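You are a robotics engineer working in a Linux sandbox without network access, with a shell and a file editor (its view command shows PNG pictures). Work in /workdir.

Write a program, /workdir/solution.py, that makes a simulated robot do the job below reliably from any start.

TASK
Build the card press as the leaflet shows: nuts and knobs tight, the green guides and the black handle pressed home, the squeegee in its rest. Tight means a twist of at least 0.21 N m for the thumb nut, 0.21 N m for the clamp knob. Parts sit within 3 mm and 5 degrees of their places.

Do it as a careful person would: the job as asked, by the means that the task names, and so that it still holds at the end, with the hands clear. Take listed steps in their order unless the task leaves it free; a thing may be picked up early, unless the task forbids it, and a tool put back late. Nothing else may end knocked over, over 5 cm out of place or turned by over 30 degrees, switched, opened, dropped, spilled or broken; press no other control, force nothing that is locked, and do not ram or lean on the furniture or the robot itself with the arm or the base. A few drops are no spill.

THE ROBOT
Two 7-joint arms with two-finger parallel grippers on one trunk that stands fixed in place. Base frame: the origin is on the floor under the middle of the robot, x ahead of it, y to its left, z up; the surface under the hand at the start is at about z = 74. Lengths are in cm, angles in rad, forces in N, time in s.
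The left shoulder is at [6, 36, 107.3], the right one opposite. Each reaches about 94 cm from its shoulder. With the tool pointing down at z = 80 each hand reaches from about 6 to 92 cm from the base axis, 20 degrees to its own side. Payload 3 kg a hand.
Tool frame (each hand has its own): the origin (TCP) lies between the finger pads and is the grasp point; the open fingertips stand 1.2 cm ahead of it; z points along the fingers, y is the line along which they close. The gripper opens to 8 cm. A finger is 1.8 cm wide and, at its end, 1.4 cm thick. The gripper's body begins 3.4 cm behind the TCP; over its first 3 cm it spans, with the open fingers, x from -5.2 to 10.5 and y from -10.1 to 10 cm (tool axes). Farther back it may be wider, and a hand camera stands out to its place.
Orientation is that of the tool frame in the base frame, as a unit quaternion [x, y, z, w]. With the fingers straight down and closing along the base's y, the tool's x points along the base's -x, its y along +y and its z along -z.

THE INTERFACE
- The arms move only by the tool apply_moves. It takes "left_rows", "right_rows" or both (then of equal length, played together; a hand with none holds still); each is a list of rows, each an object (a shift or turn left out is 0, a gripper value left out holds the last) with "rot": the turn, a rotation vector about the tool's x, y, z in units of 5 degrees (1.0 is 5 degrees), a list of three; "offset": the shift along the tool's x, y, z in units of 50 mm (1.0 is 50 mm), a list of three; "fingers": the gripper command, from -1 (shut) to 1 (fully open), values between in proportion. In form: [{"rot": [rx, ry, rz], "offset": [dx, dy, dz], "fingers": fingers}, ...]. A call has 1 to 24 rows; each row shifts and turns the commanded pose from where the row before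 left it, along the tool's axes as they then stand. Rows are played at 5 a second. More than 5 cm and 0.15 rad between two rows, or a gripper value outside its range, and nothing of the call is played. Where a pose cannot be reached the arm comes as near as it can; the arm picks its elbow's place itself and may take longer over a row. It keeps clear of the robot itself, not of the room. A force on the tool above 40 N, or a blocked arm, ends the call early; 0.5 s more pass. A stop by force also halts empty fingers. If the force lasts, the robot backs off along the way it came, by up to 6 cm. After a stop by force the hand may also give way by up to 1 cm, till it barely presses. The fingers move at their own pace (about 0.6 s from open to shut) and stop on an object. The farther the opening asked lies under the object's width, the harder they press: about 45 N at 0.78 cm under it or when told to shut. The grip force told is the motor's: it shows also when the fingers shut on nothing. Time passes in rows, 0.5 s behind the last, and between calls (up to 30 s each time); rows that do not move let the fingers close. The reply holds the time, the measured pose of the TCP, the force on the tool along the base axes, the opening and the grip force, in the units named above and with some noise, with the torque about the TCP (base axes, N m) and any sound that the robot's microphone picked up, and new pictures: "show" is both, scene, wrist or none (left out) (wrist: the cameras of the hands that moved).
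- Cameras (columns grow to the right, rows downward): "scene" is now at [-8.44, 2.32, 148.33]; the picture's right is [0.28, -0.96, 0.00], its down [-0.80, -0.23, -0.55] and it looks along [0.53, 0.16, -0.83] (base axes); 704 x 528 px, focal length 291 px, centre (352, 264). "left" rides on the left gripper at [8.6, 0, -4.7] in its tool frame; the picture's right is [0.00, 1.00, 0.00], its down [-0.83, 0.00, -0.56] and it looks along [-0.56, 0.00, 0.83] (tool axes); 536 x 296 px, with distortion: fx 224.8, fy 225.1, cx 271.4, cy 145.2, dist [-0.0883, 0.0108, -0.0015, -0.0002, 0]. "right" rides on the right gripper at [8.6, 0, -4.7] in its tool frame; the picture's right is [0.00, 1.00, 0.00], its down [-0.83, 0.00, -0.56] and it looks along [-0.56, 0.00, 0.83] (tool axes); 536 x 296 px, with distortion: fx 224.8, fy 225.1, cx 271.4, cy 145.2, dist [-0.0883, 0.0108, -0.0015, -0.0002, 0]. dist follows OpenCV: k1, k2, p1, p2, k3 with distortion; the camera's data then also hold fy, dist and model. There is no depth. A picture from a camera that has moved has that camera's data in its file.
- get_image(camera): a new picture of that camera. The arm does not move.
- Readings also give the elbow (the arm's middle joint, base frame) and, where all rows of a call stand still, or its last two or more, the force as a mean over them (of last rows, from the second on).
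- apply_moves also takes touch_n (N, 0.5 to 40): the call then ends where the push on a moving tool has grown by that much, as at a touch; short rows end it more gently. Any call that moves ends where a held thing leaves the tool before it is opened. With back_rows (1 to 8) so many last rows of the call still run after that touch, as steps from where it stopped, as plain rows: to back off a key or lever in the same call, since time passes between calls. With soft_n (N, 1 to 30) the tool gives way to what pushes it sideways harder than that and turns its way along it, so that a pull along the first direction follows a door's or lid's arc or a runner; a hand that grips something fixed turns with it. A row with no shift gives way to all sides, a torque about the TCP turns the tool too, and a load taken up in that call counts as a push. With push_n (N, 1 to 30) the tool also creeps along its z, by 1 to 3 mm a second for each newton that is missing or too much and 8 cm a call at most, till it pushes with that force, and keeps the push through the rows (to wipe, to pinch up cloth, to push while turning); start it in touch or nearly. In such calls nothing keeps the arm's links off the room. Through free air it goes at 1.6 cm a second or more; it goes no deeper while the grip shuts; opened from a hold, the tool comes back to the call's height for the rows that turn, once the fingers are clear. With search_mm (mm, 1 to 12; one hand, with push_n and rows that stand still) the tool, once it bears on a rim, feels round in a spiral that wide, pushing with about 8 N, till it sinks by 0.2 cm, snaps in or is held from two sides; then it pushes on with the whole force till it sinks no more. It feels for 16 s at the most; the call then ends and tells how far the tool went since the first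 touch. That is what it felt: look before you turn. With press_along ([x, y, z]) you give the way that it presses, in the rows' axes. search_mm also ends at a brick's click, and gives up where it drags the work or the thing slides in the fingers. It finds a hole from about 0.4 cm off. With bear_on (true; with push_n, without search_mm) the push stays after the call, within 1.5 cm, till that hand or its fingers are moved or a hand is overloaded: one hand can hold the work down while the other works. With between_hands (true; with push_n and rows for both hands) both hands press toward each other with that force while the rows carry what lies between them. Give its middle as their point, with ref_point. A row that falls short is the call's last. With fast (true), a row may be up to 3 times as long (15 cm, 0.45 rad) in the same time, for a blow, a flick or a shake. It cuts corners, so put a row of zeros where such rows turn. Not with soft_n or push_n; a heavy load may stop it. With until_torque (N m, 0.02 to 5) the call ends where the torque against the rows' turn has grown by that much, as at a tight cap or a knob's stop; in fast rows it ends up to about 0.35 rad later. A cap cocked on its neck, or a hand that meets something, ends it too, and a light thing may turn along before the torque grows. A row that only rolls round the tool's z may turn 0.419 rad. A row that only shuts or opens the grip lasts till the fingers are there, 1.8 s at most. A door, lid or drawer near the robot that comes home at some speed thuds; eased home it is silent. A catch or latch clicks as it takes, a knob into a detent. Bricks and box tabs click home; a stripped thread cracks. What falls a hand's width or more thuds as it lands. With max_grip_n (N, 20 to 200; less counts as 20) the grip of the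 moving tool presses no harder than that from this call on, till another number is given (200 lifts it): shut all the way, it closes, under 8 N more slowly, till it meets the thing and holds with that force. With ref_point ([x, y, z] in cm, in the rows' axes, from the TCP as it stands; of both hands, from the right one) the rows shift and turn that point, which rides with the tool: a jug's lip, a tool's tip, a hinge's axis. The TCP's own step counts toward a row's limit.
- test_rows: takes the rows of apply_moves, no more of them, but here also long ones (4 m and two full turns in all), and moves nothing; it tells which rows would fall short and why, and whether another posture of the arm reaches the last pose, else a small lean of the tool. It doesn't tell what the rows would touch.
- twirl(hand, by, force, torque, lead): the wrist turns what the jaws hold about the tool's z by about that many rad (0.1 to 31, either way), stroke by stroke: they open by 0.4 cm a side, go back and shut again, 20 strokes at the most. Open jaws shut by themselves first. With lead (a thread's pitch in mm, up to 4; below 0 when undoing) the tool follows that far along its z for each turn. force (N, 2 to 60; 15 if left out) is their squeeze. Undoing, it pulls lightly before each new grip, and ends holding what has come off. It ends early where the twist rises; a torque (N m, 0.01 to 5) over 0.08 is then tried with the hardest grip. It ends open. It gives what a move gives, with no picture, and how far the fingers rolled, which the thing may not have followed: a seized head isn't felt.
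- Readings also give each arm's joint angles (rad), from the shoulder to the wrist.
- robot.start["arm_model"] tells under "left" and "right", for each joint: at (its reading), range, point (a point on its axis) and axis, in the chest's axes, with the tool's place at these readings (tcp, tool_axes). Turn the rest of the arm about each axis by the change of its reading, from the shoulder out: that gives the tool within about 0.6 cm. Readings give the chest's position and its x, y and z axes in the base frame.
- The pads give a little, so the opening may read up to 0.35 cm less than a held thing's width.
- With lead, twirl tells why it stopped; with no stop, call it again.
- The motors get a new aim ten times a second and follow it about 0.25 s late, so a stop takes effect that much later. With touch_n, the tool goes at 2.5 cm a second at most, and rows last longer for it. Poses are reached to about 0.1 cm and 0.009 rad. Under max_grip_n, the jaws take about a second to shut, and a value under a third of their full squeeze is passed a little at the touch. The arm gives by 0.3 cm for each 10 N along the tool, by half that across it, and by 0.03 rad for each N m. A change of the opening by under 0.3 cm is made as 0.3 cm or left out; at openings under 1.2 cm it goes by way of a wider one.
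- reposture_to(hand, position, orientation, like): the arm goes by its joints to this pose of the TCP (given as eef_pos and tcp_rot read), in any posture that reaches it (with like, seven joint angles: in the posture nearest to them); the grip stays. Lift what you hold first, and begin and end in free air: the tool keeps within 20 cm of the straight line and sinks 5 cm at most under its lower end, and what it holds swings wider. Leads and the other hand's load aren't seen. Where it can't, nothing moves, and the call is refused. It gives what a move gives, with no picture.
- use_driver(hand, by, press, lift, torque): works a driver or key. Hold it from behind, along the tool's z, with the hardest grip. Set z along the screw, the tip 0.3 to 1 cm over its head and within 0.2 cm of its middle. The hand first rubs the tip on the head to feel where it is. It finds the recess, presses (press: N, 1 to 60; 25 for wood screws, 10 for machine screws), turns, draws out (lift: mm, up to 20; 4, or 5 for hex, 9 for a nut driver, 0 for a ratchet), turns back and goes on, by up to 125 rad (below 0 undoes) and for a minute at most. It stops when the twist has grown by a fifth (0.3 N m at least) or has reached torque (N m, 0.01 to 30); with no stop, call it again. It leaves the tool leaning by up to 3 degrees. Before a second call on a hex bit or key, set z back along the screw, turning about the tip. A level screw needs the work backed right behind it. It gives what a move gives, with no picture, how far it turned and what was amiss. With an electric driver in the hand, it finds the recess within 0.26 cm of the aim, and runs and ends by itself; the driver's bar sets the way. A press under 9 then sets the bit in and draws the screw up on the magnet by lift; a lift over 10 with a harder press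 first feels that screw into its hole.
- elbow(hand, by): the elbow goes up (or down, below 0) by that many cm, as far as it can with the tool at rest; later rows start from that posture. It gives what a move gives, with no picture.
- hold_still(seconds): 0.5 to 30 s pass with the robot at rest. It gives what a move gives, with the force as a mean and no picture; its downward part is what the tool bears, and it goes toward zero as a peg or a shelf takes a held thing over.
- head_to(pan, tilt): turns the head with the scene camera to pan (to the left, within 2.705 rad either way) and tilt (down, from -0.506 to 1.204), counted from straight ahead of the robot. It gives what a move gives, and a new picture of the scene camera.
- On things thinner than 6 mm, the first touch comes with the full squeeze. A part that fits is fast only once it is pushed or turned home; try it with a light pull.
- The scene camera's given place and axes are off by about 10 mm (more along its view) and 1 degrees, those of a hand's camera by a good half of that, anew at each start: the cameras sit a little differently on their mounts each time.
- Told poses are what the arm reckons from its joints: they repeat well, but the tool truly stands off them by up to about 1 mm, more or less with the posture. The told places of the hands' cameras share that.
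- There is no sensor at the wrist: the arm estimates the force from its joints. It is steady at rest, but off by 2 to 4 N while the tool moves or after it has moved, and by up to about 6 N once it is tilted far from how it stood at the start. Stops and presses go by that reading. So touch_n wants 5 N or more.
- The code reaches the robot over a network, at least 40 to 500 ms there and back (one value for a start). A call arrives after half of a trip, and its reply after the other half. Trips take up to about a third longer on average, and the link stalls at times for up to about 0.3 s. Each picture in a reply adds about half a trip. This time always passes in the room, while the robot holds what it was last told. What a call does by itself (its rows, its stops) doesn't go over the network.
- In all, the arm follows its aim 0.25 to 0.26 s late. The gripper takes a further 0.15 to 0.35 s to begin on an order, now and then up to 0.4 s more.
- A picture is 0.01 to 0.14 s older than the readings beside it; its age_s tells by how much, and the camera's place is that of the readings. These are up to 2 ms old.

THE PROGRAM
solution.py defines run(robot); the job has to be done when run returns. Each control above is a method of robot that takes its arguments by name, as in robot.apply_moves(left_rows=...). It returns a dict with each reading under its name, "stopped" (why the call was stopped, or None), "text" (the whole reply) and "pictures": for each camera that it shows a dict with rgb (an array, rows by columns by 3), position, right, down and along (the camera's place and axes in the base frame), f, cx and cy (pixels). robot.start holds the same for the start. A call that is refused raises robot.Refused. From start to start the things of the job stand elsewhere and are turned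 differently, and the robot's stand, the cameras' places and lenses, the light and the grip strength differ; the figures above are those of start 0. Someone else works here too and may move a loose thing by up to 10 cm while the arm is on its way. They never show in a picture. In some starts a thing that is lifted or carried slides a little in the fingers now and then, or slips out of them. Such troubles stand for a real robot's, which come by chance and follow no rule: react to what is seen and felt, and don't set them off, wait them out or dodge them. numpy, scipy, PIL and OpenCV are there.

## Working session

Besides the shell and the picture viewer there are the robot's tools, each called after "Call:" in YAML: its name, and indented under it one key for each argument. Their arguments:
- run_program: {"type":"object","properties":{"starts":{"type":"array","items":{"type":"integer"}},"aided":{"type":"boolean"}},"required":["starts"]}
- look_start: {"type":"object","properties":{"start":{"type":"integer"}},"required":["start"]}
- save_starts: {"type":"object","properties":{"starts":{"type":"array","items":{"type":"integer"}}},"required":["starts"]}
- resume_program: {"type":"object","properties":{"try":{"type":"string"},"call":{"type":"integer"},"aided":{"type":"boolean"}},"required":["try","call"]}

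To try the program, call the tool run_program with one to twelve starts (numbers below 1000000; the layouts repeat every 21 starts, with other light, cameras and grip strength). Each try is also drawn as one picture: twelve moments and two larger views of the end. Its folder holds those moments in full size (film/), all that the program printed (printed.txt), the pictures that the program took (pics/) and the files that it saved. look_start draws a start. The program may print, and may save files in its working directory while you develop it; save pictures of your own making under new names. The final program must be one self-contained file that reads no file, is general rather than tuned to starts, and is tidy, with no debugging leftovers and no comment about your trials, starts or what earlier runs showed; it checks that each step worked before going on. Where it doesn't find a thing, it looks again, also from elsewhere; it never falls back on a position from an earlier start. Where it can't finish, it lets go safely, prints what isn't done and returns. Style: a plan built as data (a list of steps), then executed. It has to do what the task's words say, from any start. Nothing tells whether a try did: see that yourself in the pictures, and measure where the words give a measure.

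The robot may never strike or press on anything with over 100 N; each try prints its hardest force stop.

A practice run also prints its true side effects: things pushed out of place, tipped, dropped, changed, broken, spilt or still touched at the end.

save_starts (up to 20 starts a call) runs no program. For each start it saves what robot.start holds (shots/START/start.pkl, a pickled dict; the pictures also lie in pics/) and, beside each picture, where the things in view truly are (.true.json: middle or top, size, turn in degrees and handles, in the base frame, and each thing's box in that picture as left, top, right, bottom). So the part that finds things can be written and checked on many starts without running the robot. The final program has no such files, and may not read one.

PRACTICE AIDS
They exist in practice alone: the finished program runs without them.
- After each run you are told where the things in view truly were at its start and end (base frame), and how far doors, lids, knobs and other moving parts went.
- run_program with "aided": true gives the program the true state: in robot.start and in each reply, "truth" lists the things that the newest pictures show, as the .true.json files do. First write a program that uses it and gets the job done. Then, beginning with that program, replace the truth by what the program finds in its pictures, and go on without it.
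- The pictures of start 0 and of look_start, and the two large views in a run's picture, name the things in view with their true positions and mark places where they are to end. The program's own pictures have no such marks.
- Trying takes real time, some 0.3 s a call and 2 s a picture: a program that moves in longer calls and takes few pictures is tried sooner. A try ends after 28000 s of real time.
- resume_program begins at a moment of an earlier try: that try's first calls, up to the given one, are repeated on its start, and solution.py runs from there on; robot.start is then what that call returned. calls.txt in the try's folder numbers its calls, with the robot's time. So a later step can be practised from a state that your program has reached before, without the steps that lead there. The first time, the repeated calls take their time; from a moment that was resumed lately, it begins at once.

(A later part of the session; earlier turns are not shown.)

```bash
cd /workdir/src && cat a_geom.py b_model.py b_model2.py dev_pre.py
```

```text
"""Build the card press as its leaflet shows.

Lengths are in cm, angles in degrees unless said otherwise, and a pose is a 4 x 4 matrix.
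Every part is a model of convex solids whose edges are fitted to the hand cameras' pictures.
"""
import itertools
import re
from contextlib import suppress
from dataclasses import dataclass
from functools import cached_property

import cv2
import numpy as np
from scipy import ndimage
from scipy.spatial.transform import Rotation

X, Y, Z = np.eye(3)
HANDS = ("left", "right")


class Setback(Exception):
    """A step did not work this time."""


# ---------------------------------------------------------------- geometry

def unit(v):
    v = np.asarray(v, float)
    return v / (np.linalg.norm(v, axis=-1, keepdims=True) + 1e-12)


def length(v):
    return np.linalg.norm(v, axis=-1)


def turn(vector):
    """The rotation matrix of a rotation vector."""
    return Rotation.from_rotvec(vector, degrees=True).as_matrix()


def turn_vector(rot):
    return Rotation.from_matrix(rot[..., :3, :3]).as_rotvec(degrees=True)


def angle(a, b):
    return np.degrees(np.arccos(np.clip((unit(a) * unit(b)).sum(-1), -1, 1)))


def swing(a, b):
    """The least rotation that takes direction a to direction b."""
    axis = np.cross(unit(a), unit(b))
    if length(axis) < 1e-9:
        axis = np.cross(a, [0.3, 0.5, 0.8])
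    return turn(unit(axis) * angle(a, b))


def heading(v):
    return np.degrees(np.arctan2(v[..., 1], v[..., 0]))


def wrap(degrees):
    return (degrees + 180) % 360 - 180


def pose(at=(0, 0, 0), rot=np.eye(3)):
    matrix = np.eye(4)
    matrix[:3, :3], matrix[:3, 3] = rot[:3, :3], at
    return matrix


def inverse(matrix):
    return np.linalg.inv(matrix)


def carry(matrix, points):
    return np.asarray(points, float) @ matrix[:3, :3].T + matrix[:3, 3]


def shifted(poses, by):
    moved = np.array(poses)
    moved[..., :3, 3] += by
    return moved


def nudged(matrix, step):
    """The pose shifted and turned along its own axes; step holds cm, then degrees."""
    return matrix @ pose(step[:3], turn(step[3:]))


def difference(a, b):
    """The step that nudges pose a to pose b."""
    between = inverse(a) @ b
    return np.r_[between[:3, 3], turn_vector(between)]


class Solid:
    """A convex body through a stack of rings, each with the same number of corners."""

    def __init__(self, rings):
        self.rings = rings = np.array(rings, float)
        self.corners = rings.reshape(-1, 3)
        self.centre = self.corners.mean(0)
        self.radius = length(self.corners - self.centre).max()
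        onward = np.roll(rings, -1, 1)
        sides = unit(np.cross(onward[1:] - rings[:-1], rings[1:] - onward[:-1]))
        self.sides = sides * np.sign((sides * (rings[1:] - self.centre)).sum(-1))[..., None]
        ends = rings[[0, -1]]
        caps = unit(np.cross(ends[:, 1] - ends[:, 0], ends[:, 2] - ends[:, 0]))
        self.caps = caps * np.sign((caps * (ends[:, 0] - self.centre)).sum(-1))[:, None]
        self.normals = np.vstack([self.sides.reshape(-1, 3), self.caps])
        self.offsets = (self.normals * np.vstack([rings[1:].reshape(-1, 3), ends[:, 0]])).sum(1)

    def moved(self, matrix):
        return Solid(carry(matrix, self.rings))

    def gap(self, points):
        """How far the points lie outside at least; below zero inside."""
        return (points @ self.normals.T - self.offsets).max(-1)

    def hides(self, points, eye, grow=-0.02):
        """Which of the points the body hides from the eye."""
        start = points @ self.normals.T - self.offsets - grow
        rate = (eye - points) @ self.normals.T
        rate = np.where(abs(rate) < 1e-9, 1e-9, rate)
        share = -start / rate
        enter = np.where(rate < 0, share, 0).max(1, initial=0)
        leave = np.where(rate > 0, share, 1).min(1, initial=1)
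        return enter < leave

    def roof(self, points, up):
        """Where points inside come to the surface when they are lifted."""
        facing = self.normals @ up > 0.01
        lifts = (self.offsets - points @ self.normals.T)[:, facing] / (self.normals[facing] @ up)
        return points + up * lifts.min(1, keepdims=True)

    def edges(self):
        """For every edge: its two ends and the normals of its two faces."""
        rings, count = self.rings, self.rings.shape[1]
        faces = np.concatenate([np.tile(self.caps[0], (1, count, 1)), self.sides,
                                np.tile(self.caps[1], (1, count, 1))])
        around = np.stack([rings, np.roll(rings, -1, 1), faces[:-1], faces[1:]], 2)
        along = np.stack([rings[:-1], rings[1:], self.sides, np.roll(self.sides, 1, 1)], 2)
        return np.vstack([around.reshape(-1, 4, 3), along.reshape(-1, 4, 3)])

    @cached_property
    def shape(self):
        return Shape([self], spacing=0.17)

    def skin(self, spacing):
        """Points spread over the surface."""
        def between(a, b):
            return np.linspace(a, b, 2 + int(length(a - b).max() / spacing))
        rings = np.concatenate(between(self.rings, np.roll(self.rings, -1, 1))[:-1], 1)
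        stack = [rings[0] * 0 + rings[0].mean(0), *rings, rings[-1] * 0 + rings[-1].mean(0)]
        points = np.vstack([self.corners] + [between(a, b).reshape(-1, 3)
                                             for a, b in zip(stack, stack[1:])])
        return points[np.unique(np.round(points / spacing * 1.3), axis=0, return_index=True)[1]]


def oblong(xs, ys, z):
    return [[xs[0], ys[0], z], [xs[1], ys[0], z], [xs[1], ys[1], z], [xs[0], ys[1], z]]


def box(xs, ys, zs):
    return Solid([oblong(xs, ys, z) for z in zs])


def bevelled(xs, ys, zs, bevel=0.11):
    return Solid([oblong((xs[0] + cut, xs[1] - cut), (ys[0] + cut, ys[1] - cut), z)
                  for z, cut in ((zs[0], bevel), (zs[0] + bevel, 0), (zs[1] - bevel, 0), (zs[1], bevel))])


def circle(radius, z, sides=24):
    around = np.arange(sides) * 2 * np.pi / sides
    return np.stack([radius * np.cos(around), radius * np.sin(around), np.full(sides, z)], 1)


def lathed(profile, at=(0, 0, 0), axis=Z, sides=24):
    """A round body from (height, radius) pairs."""
    return Solid(carry(pose(at, swing(Z, axis)), [circle(r, z, sides) for z, r in profile]))


def outline(points, normal=Z):
    """A closed line on a face, in the form of edges."""
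    points = np.asarray(points, float)
    normals = np.tile(normal, (len(points), 1))
    return np.stack([points, np.roll(points, -1, 0), normals, normals], 1)


def rim(at, radius, normal=Z):
    return outline(circle(radius, 0, 16) + at, normal)


class Shape:
    """Solids and the lines on their faces, with points along all edges.
    stress(x, y, z) gives more weight to small details that tell which way round the shape lies."""

    def __init__(self, solids, marks=(), spacing=0.27, stress=lambda x, y, z: 0):
        self.solids = solids
        self.corners = np.vstack([solid.corners for solid in solids])
        self.radius = length(self.corners).max()
        groups = [solid.edges() for solid in solids] + list(marks)
        edges = np.vstack(groups)
        owner = np.repeat(np.arange(len(groups)), [len(group) for group in groups])
        span = edges[:, 1] - edges[:, 0]
        counts = 1 + (length(span) / spacing).astype(int)
        index = np.repeat(np.arange(len(edges)), counts)
        share = np.concatenate([(np.arange(n) + 0.5) / n for n in counts])
        points = edges[index, 0] + span[index] * share[:, None]
        free = np.ones(len(points), bool)
        for number, solid in enumerate(solids):
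            free &= (solid.gap(points) > 0.01) | (owner[index] == number)
        free |= owner[index] >= len(solids)
        index = index[free]
        self.points, self.tangents = points[free], unit(span[index])
        self.faces = edges[index, 2:]
        self.weights = length(span[index]) / counts[index] / spacing * (1 + stress(*self.points.T))
        self.marked = owner[index] >= len(solids)
        self.crosswise = abs(self.tangents[:, np.ptp(self.corners, axis=0).argmax()]) < 0.9
        self.sharp = self.marked | (angle(self.faces[:, 0], self.faces[:, 1]) > 60)

    def seen_from(self, eye):
        """The edge points that show from the eye, and which of them lie on a contour."""
        facing = (self.faces * unit(eye - self.points)[:, None]).sum(-1)
        contour = (facing[:, 0] > 0) != (facing[:, 1] > 0)
        index = np.flatnonzero(contour | self.sharp & (facing.min(1) > 0.12))
        for solid in self.solids:
            index = index[~solid.hides(self.points[index], eye)]
        return index, contour[index]


# ---------------------------------------------------------------- the kit
# The base's frame lies in the middle of its top, with x toward the hinge.

TABLE_HEIGHT = 74.0
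MAT_TOP, TABLE_TOP = -2.02, -2.9
SIDES = (-1, 1)
GUIDE_HOLES = np.array([[-5.5, 9.8, 0], [-9.7, 5.5, 0], [-9.7, -5.5, 0], [-5.5, -9.8, 0]])


def pin(at, radius, top):
    return lathed([(0, radius), (top - at[2] - 0.14, radius), (top - at[2], radius - 0.1)], at)


def slot(at):
    """The four walls of a stand for the squeegee."""
    walls = [box((0.41 * side, 0.88 * side), (-5.58, 5.58), (0, 1.28)) for side in SIDES]
    walls += [box((-0.41, 0.41), (5.12 * side, 5.58 * side), (0, 1.28)) for side in SIDES]
    return [wall.moved(pose(at)) for wall in walls]


BASE = Shape([box((-14.5, 14.5), (-13.5, 13.5), (-1.8, 0)), *slot([-13, 0, 0]),
              *(pin([x, 10.5 * side, 0], 0.39, top) for x, top in ((8.4, 3.15), (12.6, 4.4)) for side in SIDES)],
             [rim(hole, 0.44) for hole in GUIDE_HOLES], spacing=0.6)
TABLE = box((-19.5, 70), (-85, 85), (TABLE_TOP - 3, TABLE_TOP))
MAT = box((-16.5, 16.5), (-43, 43), (TABLE_TOP, MAT_TOP))
RACK = box((-13.9, -11.1), (-39.3, -18.7), (MAT_TOP, MAT_TOP + 1.45))
HOLDER = slot([-13.5, 29, MAT_TOP])
LEAFLET = Solid([[[0, y, 0], [15.2, y, 26.2], [15.2, y, 0]] for y in (-21.2, 21.2)])

BLOCK = Shape([box((-3.18, 3.18), (-1.18, 1.18), (-0.97, -0.1)),
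               box((-3.18, -0.56), (-1.18, 1.18), (-0.1, 0.97)),
               box((0.56, 3.18), (-1.18, 1.18), (-0.1, 0.97))],
              [rim([2.1 * end, 0, 0.97 * face], 0.46, Z * face) for end in SIDES for face in SIDES],
              stress=lambda x, y, z: 2 * (abs(x) < 0.6))
COVER = Shape([box((-3.19, 3.19), (-1.2, 1.2), (-0.41, 0.41))],
              [rim([2.1 * end, 0, 0.41 * face], 0.46, Z * face) for end in SIDES for face in SIDES])
BAR = Shape([box((-8, 8), (-2, 2), (-0.4, 0.4))],
            [rim([5.5 * end, 0, 0.4 * face], 0.38, Z * face) for end in SIDES for face in SIDES])
NUT = Shape([lathed([(-0.5, 1.38), (0.5, 1.38)]), lathed([(-1, 0.82), (-0.5, 0.82)])],
            [rim(0.5 * Z, 0.44), rim(-Z, 0.44, -Z)])
KNOB = Shape([lathed([(-0.6, 1.4), (0.6, 1.4)], sides=7), lathed([(-1.2, 0.75), (-0.6, 0.75)])],
             [rim(0.6 * Z, 0.32), rim(-1.2 * Z, 0.32, -Z)])
GUIDE = Shape([lathed([(-0.2, 1.29), (0.2, 1.29)]), lathed([(0.2, 0.7), (1.4, 0.7), (2, 0.5)]),
               lathed([(-1.3, 0.29), (-1.15, 0.38), (-0.2, 0.38)])], spacing=0.2)
HANDLE = Shape([lathed([(-0.6, 1.08), (-0.45, 1.2), (0.45, 1.2), (0.6, 1.08)]),
                lathed([(-2, 0.86), (-0.6, 0.86)])], [rim(-2 * Z, 0.38, -Z)], spacing=0.2)
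BEAM = Shape([box((-2, 2), (-9.1, 9.1), (-0.8, 1)), box((-4.2, -2), (-9.1, 9.1), (-1, -0.6))]
             + [lathed([(0, 0.45), (2.55, 0.45)], [1.3, 9.1 * side, 0.5], Y * side) for side in SIDES]
             + [pin([-1.3, 5.5 * side, 1], 0.3, 3.4) for side in SIDES], spacing=0.4)
SCREEN = Shape([*(bevelled((-6.2, 6.2), ys, (-0.8, 0.8)) for ys in ((7, 9), (-9, -7))),
                *(bevelled(xs, (-9, 9), (-0.8, 0.8)) for xs in ((6, 8), (-8, -6))),
                box((-6.1, 6.1), (-7.1, 7.1), (-0.8, -0.75)), pin([-7, 0, 0.8], 0.39, 1.95)],
               spacing=0.45, stress=lambda x, y, z: 12 * (z > 0.85))
SQUEEGEE = Shape([Solid([oblong((-w, w), (-4.95, 4.95), z) for z, w in ((-2, 0.76), (1.95, 0.76))]),
                  box((-0.3, 0.3), (-4.95, 4.95), (-3.5, -2))], spacing=0.35)


# ---------------------------------------------------------------- the hand, in the tool's frame

PAD = 0.3 * Z
DOWN = np.diag([-1.0, 1.0, -1.0])
PALM = [Solid([oblong((-2, 2), (-10.2, 10.2), -3.4), oblong((-3.1, 3.1), (-10.4, 10.4), -11)]),
        box((-5.3, -2), (-2.1, 2.1), (-8.2, -4.2)),
        Solid([[[7.2, y, -5.9], [9.1, y, -4.5], [11.3, y, -7], [9.5, y, -8.4]] for y in (-1.7, 1.7)]),
        Solid([[[2, y, -8.5], [8, y, -6.5], [8, y, -8], [2, y, -10.2]] for y in (-0.6, 0.6)]),
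        box((-3.8, 3.8), (-10, 10), (-15.5, -11)),
        lathed([(-30, 4.7), (-11, 4.7)], sides=12)]


def finger_solids(width, grow=0.0):
    solids = []
    for side in SIDES:
        def ring(x, inner, outer, z):
            ys = (side * (width / 2 + inner - grow), side * (width / 2 + outer + grow))
            return oblong((-x - grow, x + grow), ys, z)
        solids += [Solid([ring(0.9, 0, 1.4, 1.2 + grow), ring(0.9, 0, 1.5, -0.6 - grow)]),
                   Solid([ring(0.9, 0.9, 1.5, -0.6), ring(1, 1.5, 2.6, -2.3)]),
                   Solid([ring(1.05, 0.8, 2.6, -2.2 + grow), ring(1.05, 0.8, 2.7, -3.4)])]
    return solids


PALM_POINTS = np.vstack([solid.skin(spacing) for solid, spacing in zip(PALM, (1.5, 1, 1, 2, 3, 3))])
FINGER_POINTS = np.vstack([solid.skin(0.55) for solid in finger_solids(0.002)]).astype(np.float32)


def finger_points(width):
    """Points on both fingers, for one opening or for an array of them."""
    return FINGER_POINTS + np.multiply.outer(np.float32(width) / 2, np.float32(np.sign(FINGER_POINTS) * Y))


def tool_turn(yaw, pitch=0.0):
    """The tool pointing down, leaned about its closing line and then turned about the vertical."""
    return turn(Z * yaw) @ turn(Y * pitch) @ DOWN


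# ---------------------------------------------------------------- the parts

ANY_PITCH, SOME_PITCH = range(-180, 180, 10), range(-50, 51, 10)


@dataclass
class Hold:
    """A family of grasps: at these points of a part, closing along these lines, with the point so far
    ahead of the TCP, and with the tool pitched about the closing line."""
    points: list
    lines: list
    width: float
    depths: tuple
    pitches: range
    cost: float = 0


@dataclass(eq=False)
class Kind:
    """A sort of part. painted: the solids that have its colour; fold: how many turns about z look alike;
    lies: its directions that may point up when it lies loose; twins: turns after which it looks nearly
    the same; axial: it is put in with the first of its holds, along its axis; slack: how far off its
    lie it may be let go."""
    name: str
    shape: Shape
    colour: str
    painted: list
    fold: int
    lies: list
    holds: list
    twins: list = ()
    two_sided: bool = False
    axial: bool = False
    slack: float = 0

    def __post_init__(self):
        shape = self.shape
        self.vivid = self.colour in ("blue", "red", "yellow", "green")
        self.painted = [shape.solids[k] for k in self.painted]
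        self.paint = np.vstack([0.2 * solid.centre + 0.8 * solid.skin(shape.radius / 6) for solid in self.painted])
        self.skin = np.vstack([solid.skin(max(0.4, shape.radius / 12)) for solid in shape.solids])
        self.middle = (shape.corners.min(0) + shape.corners.max(0)) / 2
        self.hold_points = np.unique(np.round([point for hold in self.holds for point in hold.points]), axis=0)
        self.lengthwise = np.ptp(shape.corners, axis=0).argmax()
        self.symmetries = np.array([pose(rot=turn(Z * spin * 360 / self.fold) @ turn(X * 180 * flip))
                                    for spin in range(self.fold) for flip in range(1 + self.two_sided)])
        self.rests = [self.grounded(pose(rot=swing(up, Z))) for up in self.lies]
        self.ups = np.vstack([self.symmetries[:, :3, :3] @ up for up in self.lies])
        spiral = np.arange(300) + 0.5
        leans = turn(np.outer(137.5 * spiral, Z)) @ turn(np.outer(np.degrees(np.arccos(1 - spiral / 150)), Y))
        self.turns = (leans[:, None] @ turn(np.outer(np.arange(0, 360 / self.fold - 7, 15), Z))).reshape(-1, 3, 3)
        self.grasps, self.widths, self.costs, self.fitting = map(np.array, zip(*self.list_grasps()))

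    def lookalikes(self, at):
        """Poses that are easily taken for this one."""
        turns = [turn(twin) for twin in self.twins] + [turn(180 * at[2, :3])] * (self.fold != 2)
        return [at @ pose(self.middle, rot) @ pose(-self.middle) for rot in turns]

    def tumbled(self, at):
        """This pose rolled about the part's length or, for a round part, tipped over to every side."""
        along, middle = at[:3, self.lengthwise], carry(at, self.middle)
        tips = circle(80, 0, 6) if self.axial else np.outer((-60, -30, 30, 60), along)
        return [pose(middle, turn(tip)) @ pose(-middle) @ at for tip in tips]

    def levelled(self, at):
        """The part tipped from this pose into the nearest way in which it can lie."""
        ups = self.ups @ at[:3, :3].T
        return pose(at[:3, 3], swing(ups[ups[:, 2].argmax()], Z) @ at[:3, :3])

    def grounded(self, at):
        """The part lowered from this pose to a floor at height zero."""
        return shifted(at, -Z * carry(at, self.shape.corners)[:, 2].min())

    def list_grasps(self):
        """For each grasp: the tool in the part's frame, its width and cost, and if it can put the part in."""
        for hold in self.holds:
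            fingers = finger_points(hold.width + 0.1)
            for point, line, depth, pitch in itertools.product(hold.points, hold.lines, hold.depths, hold.pitches):
                rot = (swing(Y, line) if line[2] else turn(Z * (heading(line) - 90))) @ tool_turn(0, pitch)
                tool = pose(point - depth * rot[:, 2], rot)
                skin, tips = carry(inverse(tool), self.skin), carry(tool, fingers)
                if (self.shape.radius < 3 or all(solid.gap(skin).min() > 0.3 for solid in PALM[:3])) \
                        and all(solid.gap(tips).min() > 0.02 for solid in self.shape.solids):
                    yield (tool, hold.width, hold.cost + 3 * abs(depth - hold.depths[0]),
                           not self.axial or hold is self.holds[0])

    def tools(self, at):
        """The tool poses of all grasps of the part at this pose, by grasp and by symmetry."""
        if self.fold > 12 and abs(at[2, 2]) < 0.999:
            at = at @ pose(rot=turn(Z * heading(at[2, :3])))
        return at @ self.symmetries @ self.grasps[:, None]


def leaning(degrees):
    return turn(Y * degrees) @ Z


MIDDLE = [(0, 0, 0)]
KINDS = {kind.name: kind for kind in (
    Kind("screen", SCREEN, "teal", [4], 1, [Z],
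         [Hold([(x, y, 0) for x in (-1, 1) for y in (-8, 8)], [Y, -Y], 2, (0.65, 0.95), SOME_PITCH),
          Hold([(7, 0, 0), (-7, -2.5, 0), (-7, 2.5, 0)], [X, -X], 2, (0.65, 0.95), SOME_PITCH, 1)]),
    Kind("beam", BEAM, "black", [0, 1], 1, [Z],
         [Hold([(0, 0, 0.3)], [X, -X], 4, (0.55, 0.9, 1.25, 1.4), SOME_PITCH),
          Hold([(0, -3, 0.3), (0, 3, 0.3)], [X, -X], 4, (0.55, 0.9), SOME_PITCH, 5)]),
    Kind("bar", BAR, "pale", [0], 2, [Z, Y],
         [Hold(MIDDLE, [Y], 4, (0.9, 1.1), SOME_PITCH),
          Hold([(-3, 0, 0), (3, 0, 0)], [Y], 4, (0.9, 1.1), SOME_PITCH, 4)], two_sided=True),
    Kind("squeegee", SQUEEGEE, "wood", [0], 2, [Z, X, Y],
         [Hold([(0, 0, 1)], [X], 1.6, (0.3,), SOME_PITCH),
          Hold([(0, -3, 0.6), (0, 3, 0.6)], [X], 1.6, (0.6,), SOME_PITCH, 2),
          Hold([(0, -3.3, -0.78), (0, 3.3, -0.78)], [Z, -Z], 5.45, (0.7, 1.2), range(-180, 180, 15), 2)], slack=3),
    Kind("block", BLOCK, "blue", [0, 1, 2], 2, [Z, Y, -Z],
         [Hold(MIDDLE, [Y], 2.4, (0.5, 0.85), ANY_PITCH), Hold(MIDDLE, [X], 6.4, (0.5, 0.85), ANY_PITCH, 1),
          Hold([(-1.9, 0, 0), (1.9, 0, 0)], [Y, Z, -Z], 2.4, (0.85,), range(-180, 180, 15), 3)],
         twins=[180 * X, 90 * X, -90 * X], slack=14),
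    Kind("nut", NUT, "yellow", [0, 1], 24, [Z, X, -Z],
         [Hold(MIDDLE, [Y], 2.76, (0.55, 0.8), [0]),
          Hold([(0, 0, 0), (0, 0, -0.45)], [Y], 2.76, (0.5, 0.85), ANY_PITCH, 1)],
         twins=[180 * X], axial=True, slack=14),
    Kind("knob", KNOB, "red", [0, 1], 7, [Z, X, -Z],
         [Hold([(0.07, 0, 0)], [X, -X], 2.66, (0.45, 0.8), [0]),
          Hold([(0.07, 0, 0), (0.07, 0, -0.4)], [X, -X], 2.66, (0.5, 0.85), ANY_PITCH, 1),
          Hold([(-0.2, 0, 0), (-0.2, 0, -0.4)], [Y, -Y], 2.73, (0.5, 0.85), ANY_PITCH, 1.5)],
         twins=[180 * X], axial=True, slack=14),
    Kind("guide", GUIDE, "green", [0, 1, 2], 24, [leaning(48), leaning(114)],
         [Hold([(0, 0, 1.2)], [Y], 1.38, (0.35,), [0]), Hold(MIDDLE, [Y], 2.58, (0.5, 0.75, 0.92), ANY_PITCH, 1),
          Hold([(0, 0, -1.25)], [Y], 0.76, (0.6,), range(-120, 121, 10), 5)],
         axial=True, slack=8),
    Kind("cover", COVER, "pale", [0], 2, [Z, Y],
         [Hold(MIDDLE, [Y], 2.4, (0.9, 1.1), SOME_PITCH), Hold(MIDDLE, [X], 6.4, (0.9, 1.1, 1.4), ANY_PITCH, 1),
          Hold([(-2, 0, 0), (2, 0, 0)], [Y], 2.4, (0.9, 1.1), SOME_PITCH, 3)], two_sided=True, slack=40),
    Kind("handle", HANDLE, "black", [0, 1], 24, [Z, leaning(78), -Z],
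         [Hold(MIDDLE, [Y], 2.4, (0.3,), [0]), Hold(MIDDLE, [Y], 2.4, (0.4, 0.8), ANY_PITCH, 1)],
         twins=[180 * X], axial=True, slack=10))}


import pickle as _pk, time as _tm, os as _os
np.set_printoptions(precision=2, suppress=True, linewidth=220)
_D = dict(n=0, calls=0, t0=_tm.time(), clock=0, log=None, truth={})
def dbg(*a):
    if _D['log'] is None: _D['log'] = open('log.txt', 'w', buffering=1) if __name__ != '__main__' and not _os.environ.get('OFFLINE') else __import__('sys').stdout
    print('[%d %.0f %.0f]' % (_D['calls'], _D['clock'], _tm.time() - _D['t0']), *[round(float(x), 2) if isinstance(x, (float, np.floating)) else x for x in a], file=_D['log'])
def dbg_view(arm, picture, reply):
    if _os.environ.get('OFFLINE'): return
    _os.makedirs('views', exist_ok=True)
    arm.view.n = _D['n']; _D['truth'] = reply.get('truth') or []
    p = dict(picture); p['png'] = cv2.imencode('.png', p.pop('rgb'))[1]
    _pk.dump(dict(picture=p, hand=arm.hand, tool=arm.pose, width=arm.width, correction=arm.correction, truth=reply.get('truth'), mount=arm.mount), open('views/%03d.pkl' % _D['n'], 'wb'))
    _D['n'] += 1
def dbg_call(arm, what, options):
    _D['calls'] += 1
    lines = arm.text.split('\n')
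    for l in lines:
        if l.startswith('clock'): _D['clock'] = float(l.split(':')[1])
    extra = [l for l in lines if not l.startswith(('clock', 'left_', 'right_', 'chest', 'head', 'left joints', 'right joints'))]
    dbg('   ', arm.hand[0], what, {k: round(float(v), 2) if isinstance(v, float) else v for k, v in options.items() if v is not None and k != 'show'} or '', 'v%d' % (_D['n'] - 1) if 'show' in options else '', arm.pose[:3, 3], 'e', arm.pose[:3, 3] - arm.aim[:3, 3], turn_vector(arm.pose @ inverse(arm.aim)).round(1), 'F', arm.force.round(0), 'T', arm.torque, 'w', arm.width, round(arm.squeeze), 'J%.0f/%.0f/%.0f' % tuple(arm.joints[:3]), *extra)
def dbg_save(name, data):
    if not _os.environ.get('OFFLINE'): _pk.dump(data, open(name + '.pkl', 'wb'))
def P(at):
    return '%s tilt %.1f/%.0f yaw %.1f' % (at[:3, 3], angle(at[:3, 2], Z), heading(at[:3, 2]), heading(at[:3, 0]))
_ALT = []
def dbg_alt(score, at):
    if _os.environ.get('OFFLINE'): _ALT.append((score, at))
def dbg_plan(h, arm, grasp, costs, tools, at):
    g = h.kind.grasps[grasp]
    dbg('plan', h.kind.name, P(at), '->', HANDS[arm], 'cost %.1f direct %.1f' % (costs.min(), h.direct[arm, grasp]), 'grasp', g[:3, 3], 'off %.0f w %.1f' % (angle(g[:3, 2], -Z), h.kind.widths[grasp]), 'tooltilt %.0f yaw %.0f' % (tilt(tools[arm, grasp]), heading(-tools[arm, grasp][:3, 0])))
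_FITS = []
def dbg_fit(label, kind, at, views, score):
    if at is not None:
        _FITS.append((label, kind.name, at, [v.n for v in views], score, _D['calls'])); dbg_save('fits', _FITS)
def dbg_measure(w, part, score, at, views, others):
    dbg_fit('measure', part.kind, at if at is not None else part.pose, views, score)
    if at is None: return dbg('measure', part.kind.name, 'nothing')
    dbg('measure', part.kind.name, score, np.array([rating(part.kind, at, [v], others) for v in views]), P(at), 'moved', (at - part.pose)[:3, 3], 'mid', carry(at, part.kind.middle))
def dbg_grip(arm, at, score, view, scores):
    dbg_fit('grip', arm.load.kind, at, [view], score)
    g = inverse(arm.pose) @ at
    dbg('grip', arm.load.kind.name, scores, g[:3, 3], 'change', (g - arm.grip)[:3, 3], turn_vector(g @ inverse(arm.grip)).round(1))
def dbg_checkpoint(w, number):
    state = dict(number=number, calls=_D['calls'], n=_D['n'], base=w.base, mat=w.mat, leaflet=w.leaflet, parts=[(p.kind.name, p.pose, p.last_seen, p.seated and 1 + [s is p.seated for s in _PLAN].index(True)) for p in w.parts],
                 arms=[dict(correction=a.correction, white=a.white, mounts=[np.mean(a.mounts, 0)] * 20, mount=a.mount, aim=a.aim) for a in w.arms], model=(w.robot.start['arm_model'], w.robot.start['chest position']))
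    state['survey'] = [v.n for _, v in w.first_survey]; state['dir'] = _D.get('dir', _os.getcwd())
    dbg_save('ck%d' % number, state); dbg_save('base', (w.base, [a.correction for a in w.arms])); dbg('memory', __import__('resource').getrusage(0).ru_maxrss // 1000); dbg('=== STEP', number, _PLAN[number].name)
def dbg_restore(w):
    state = _pk.loads(__import__('base64').b64decode(_RESUME))
    w.set_fixtures(state['mat'], state['leaflet']); w.set_base(state['base']); _D['calls'] = state['calls']
    w.parts = [Part(KINDS[n], p, l, s and _PLAN[s - 1]) for n, p, l, s in state['parts']]
    for a, d in zip(w.arms, state['arms']): a.__dict__.update(d)
    w.first_survey = []; _D['dir'] = state.get('dir')
    for n in state.get('survey', []):
        d = _pk.load(open('%s/views/%03d.pkl' % (state['dir'], n), 'rb')); p = dict(d['picture']); p['rgb'] = cv2.imdecode(p['png'], 1); a = w.arms[HANDS.index(d['hand'])]
        w.first_survey.append((a, View(p, a.correction, [s.moved(d['tool']) for s in finger_solids(d['width'], 0.15)], a.white))); w.first_survey[-1][1].n = n
def dbg_true(name, near):
    t = [t for t in _D['truth'] if name in t['name']]
    return min(t, key=lambda t: length(np.subtract(t['centre'], near))) if t else {}
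def dbg_keys(reply):
    if 'strokes' in reply['text']: dbg('keys', [k for k in reply if not k.startswith(('left', 'right', 'chest'))])
```

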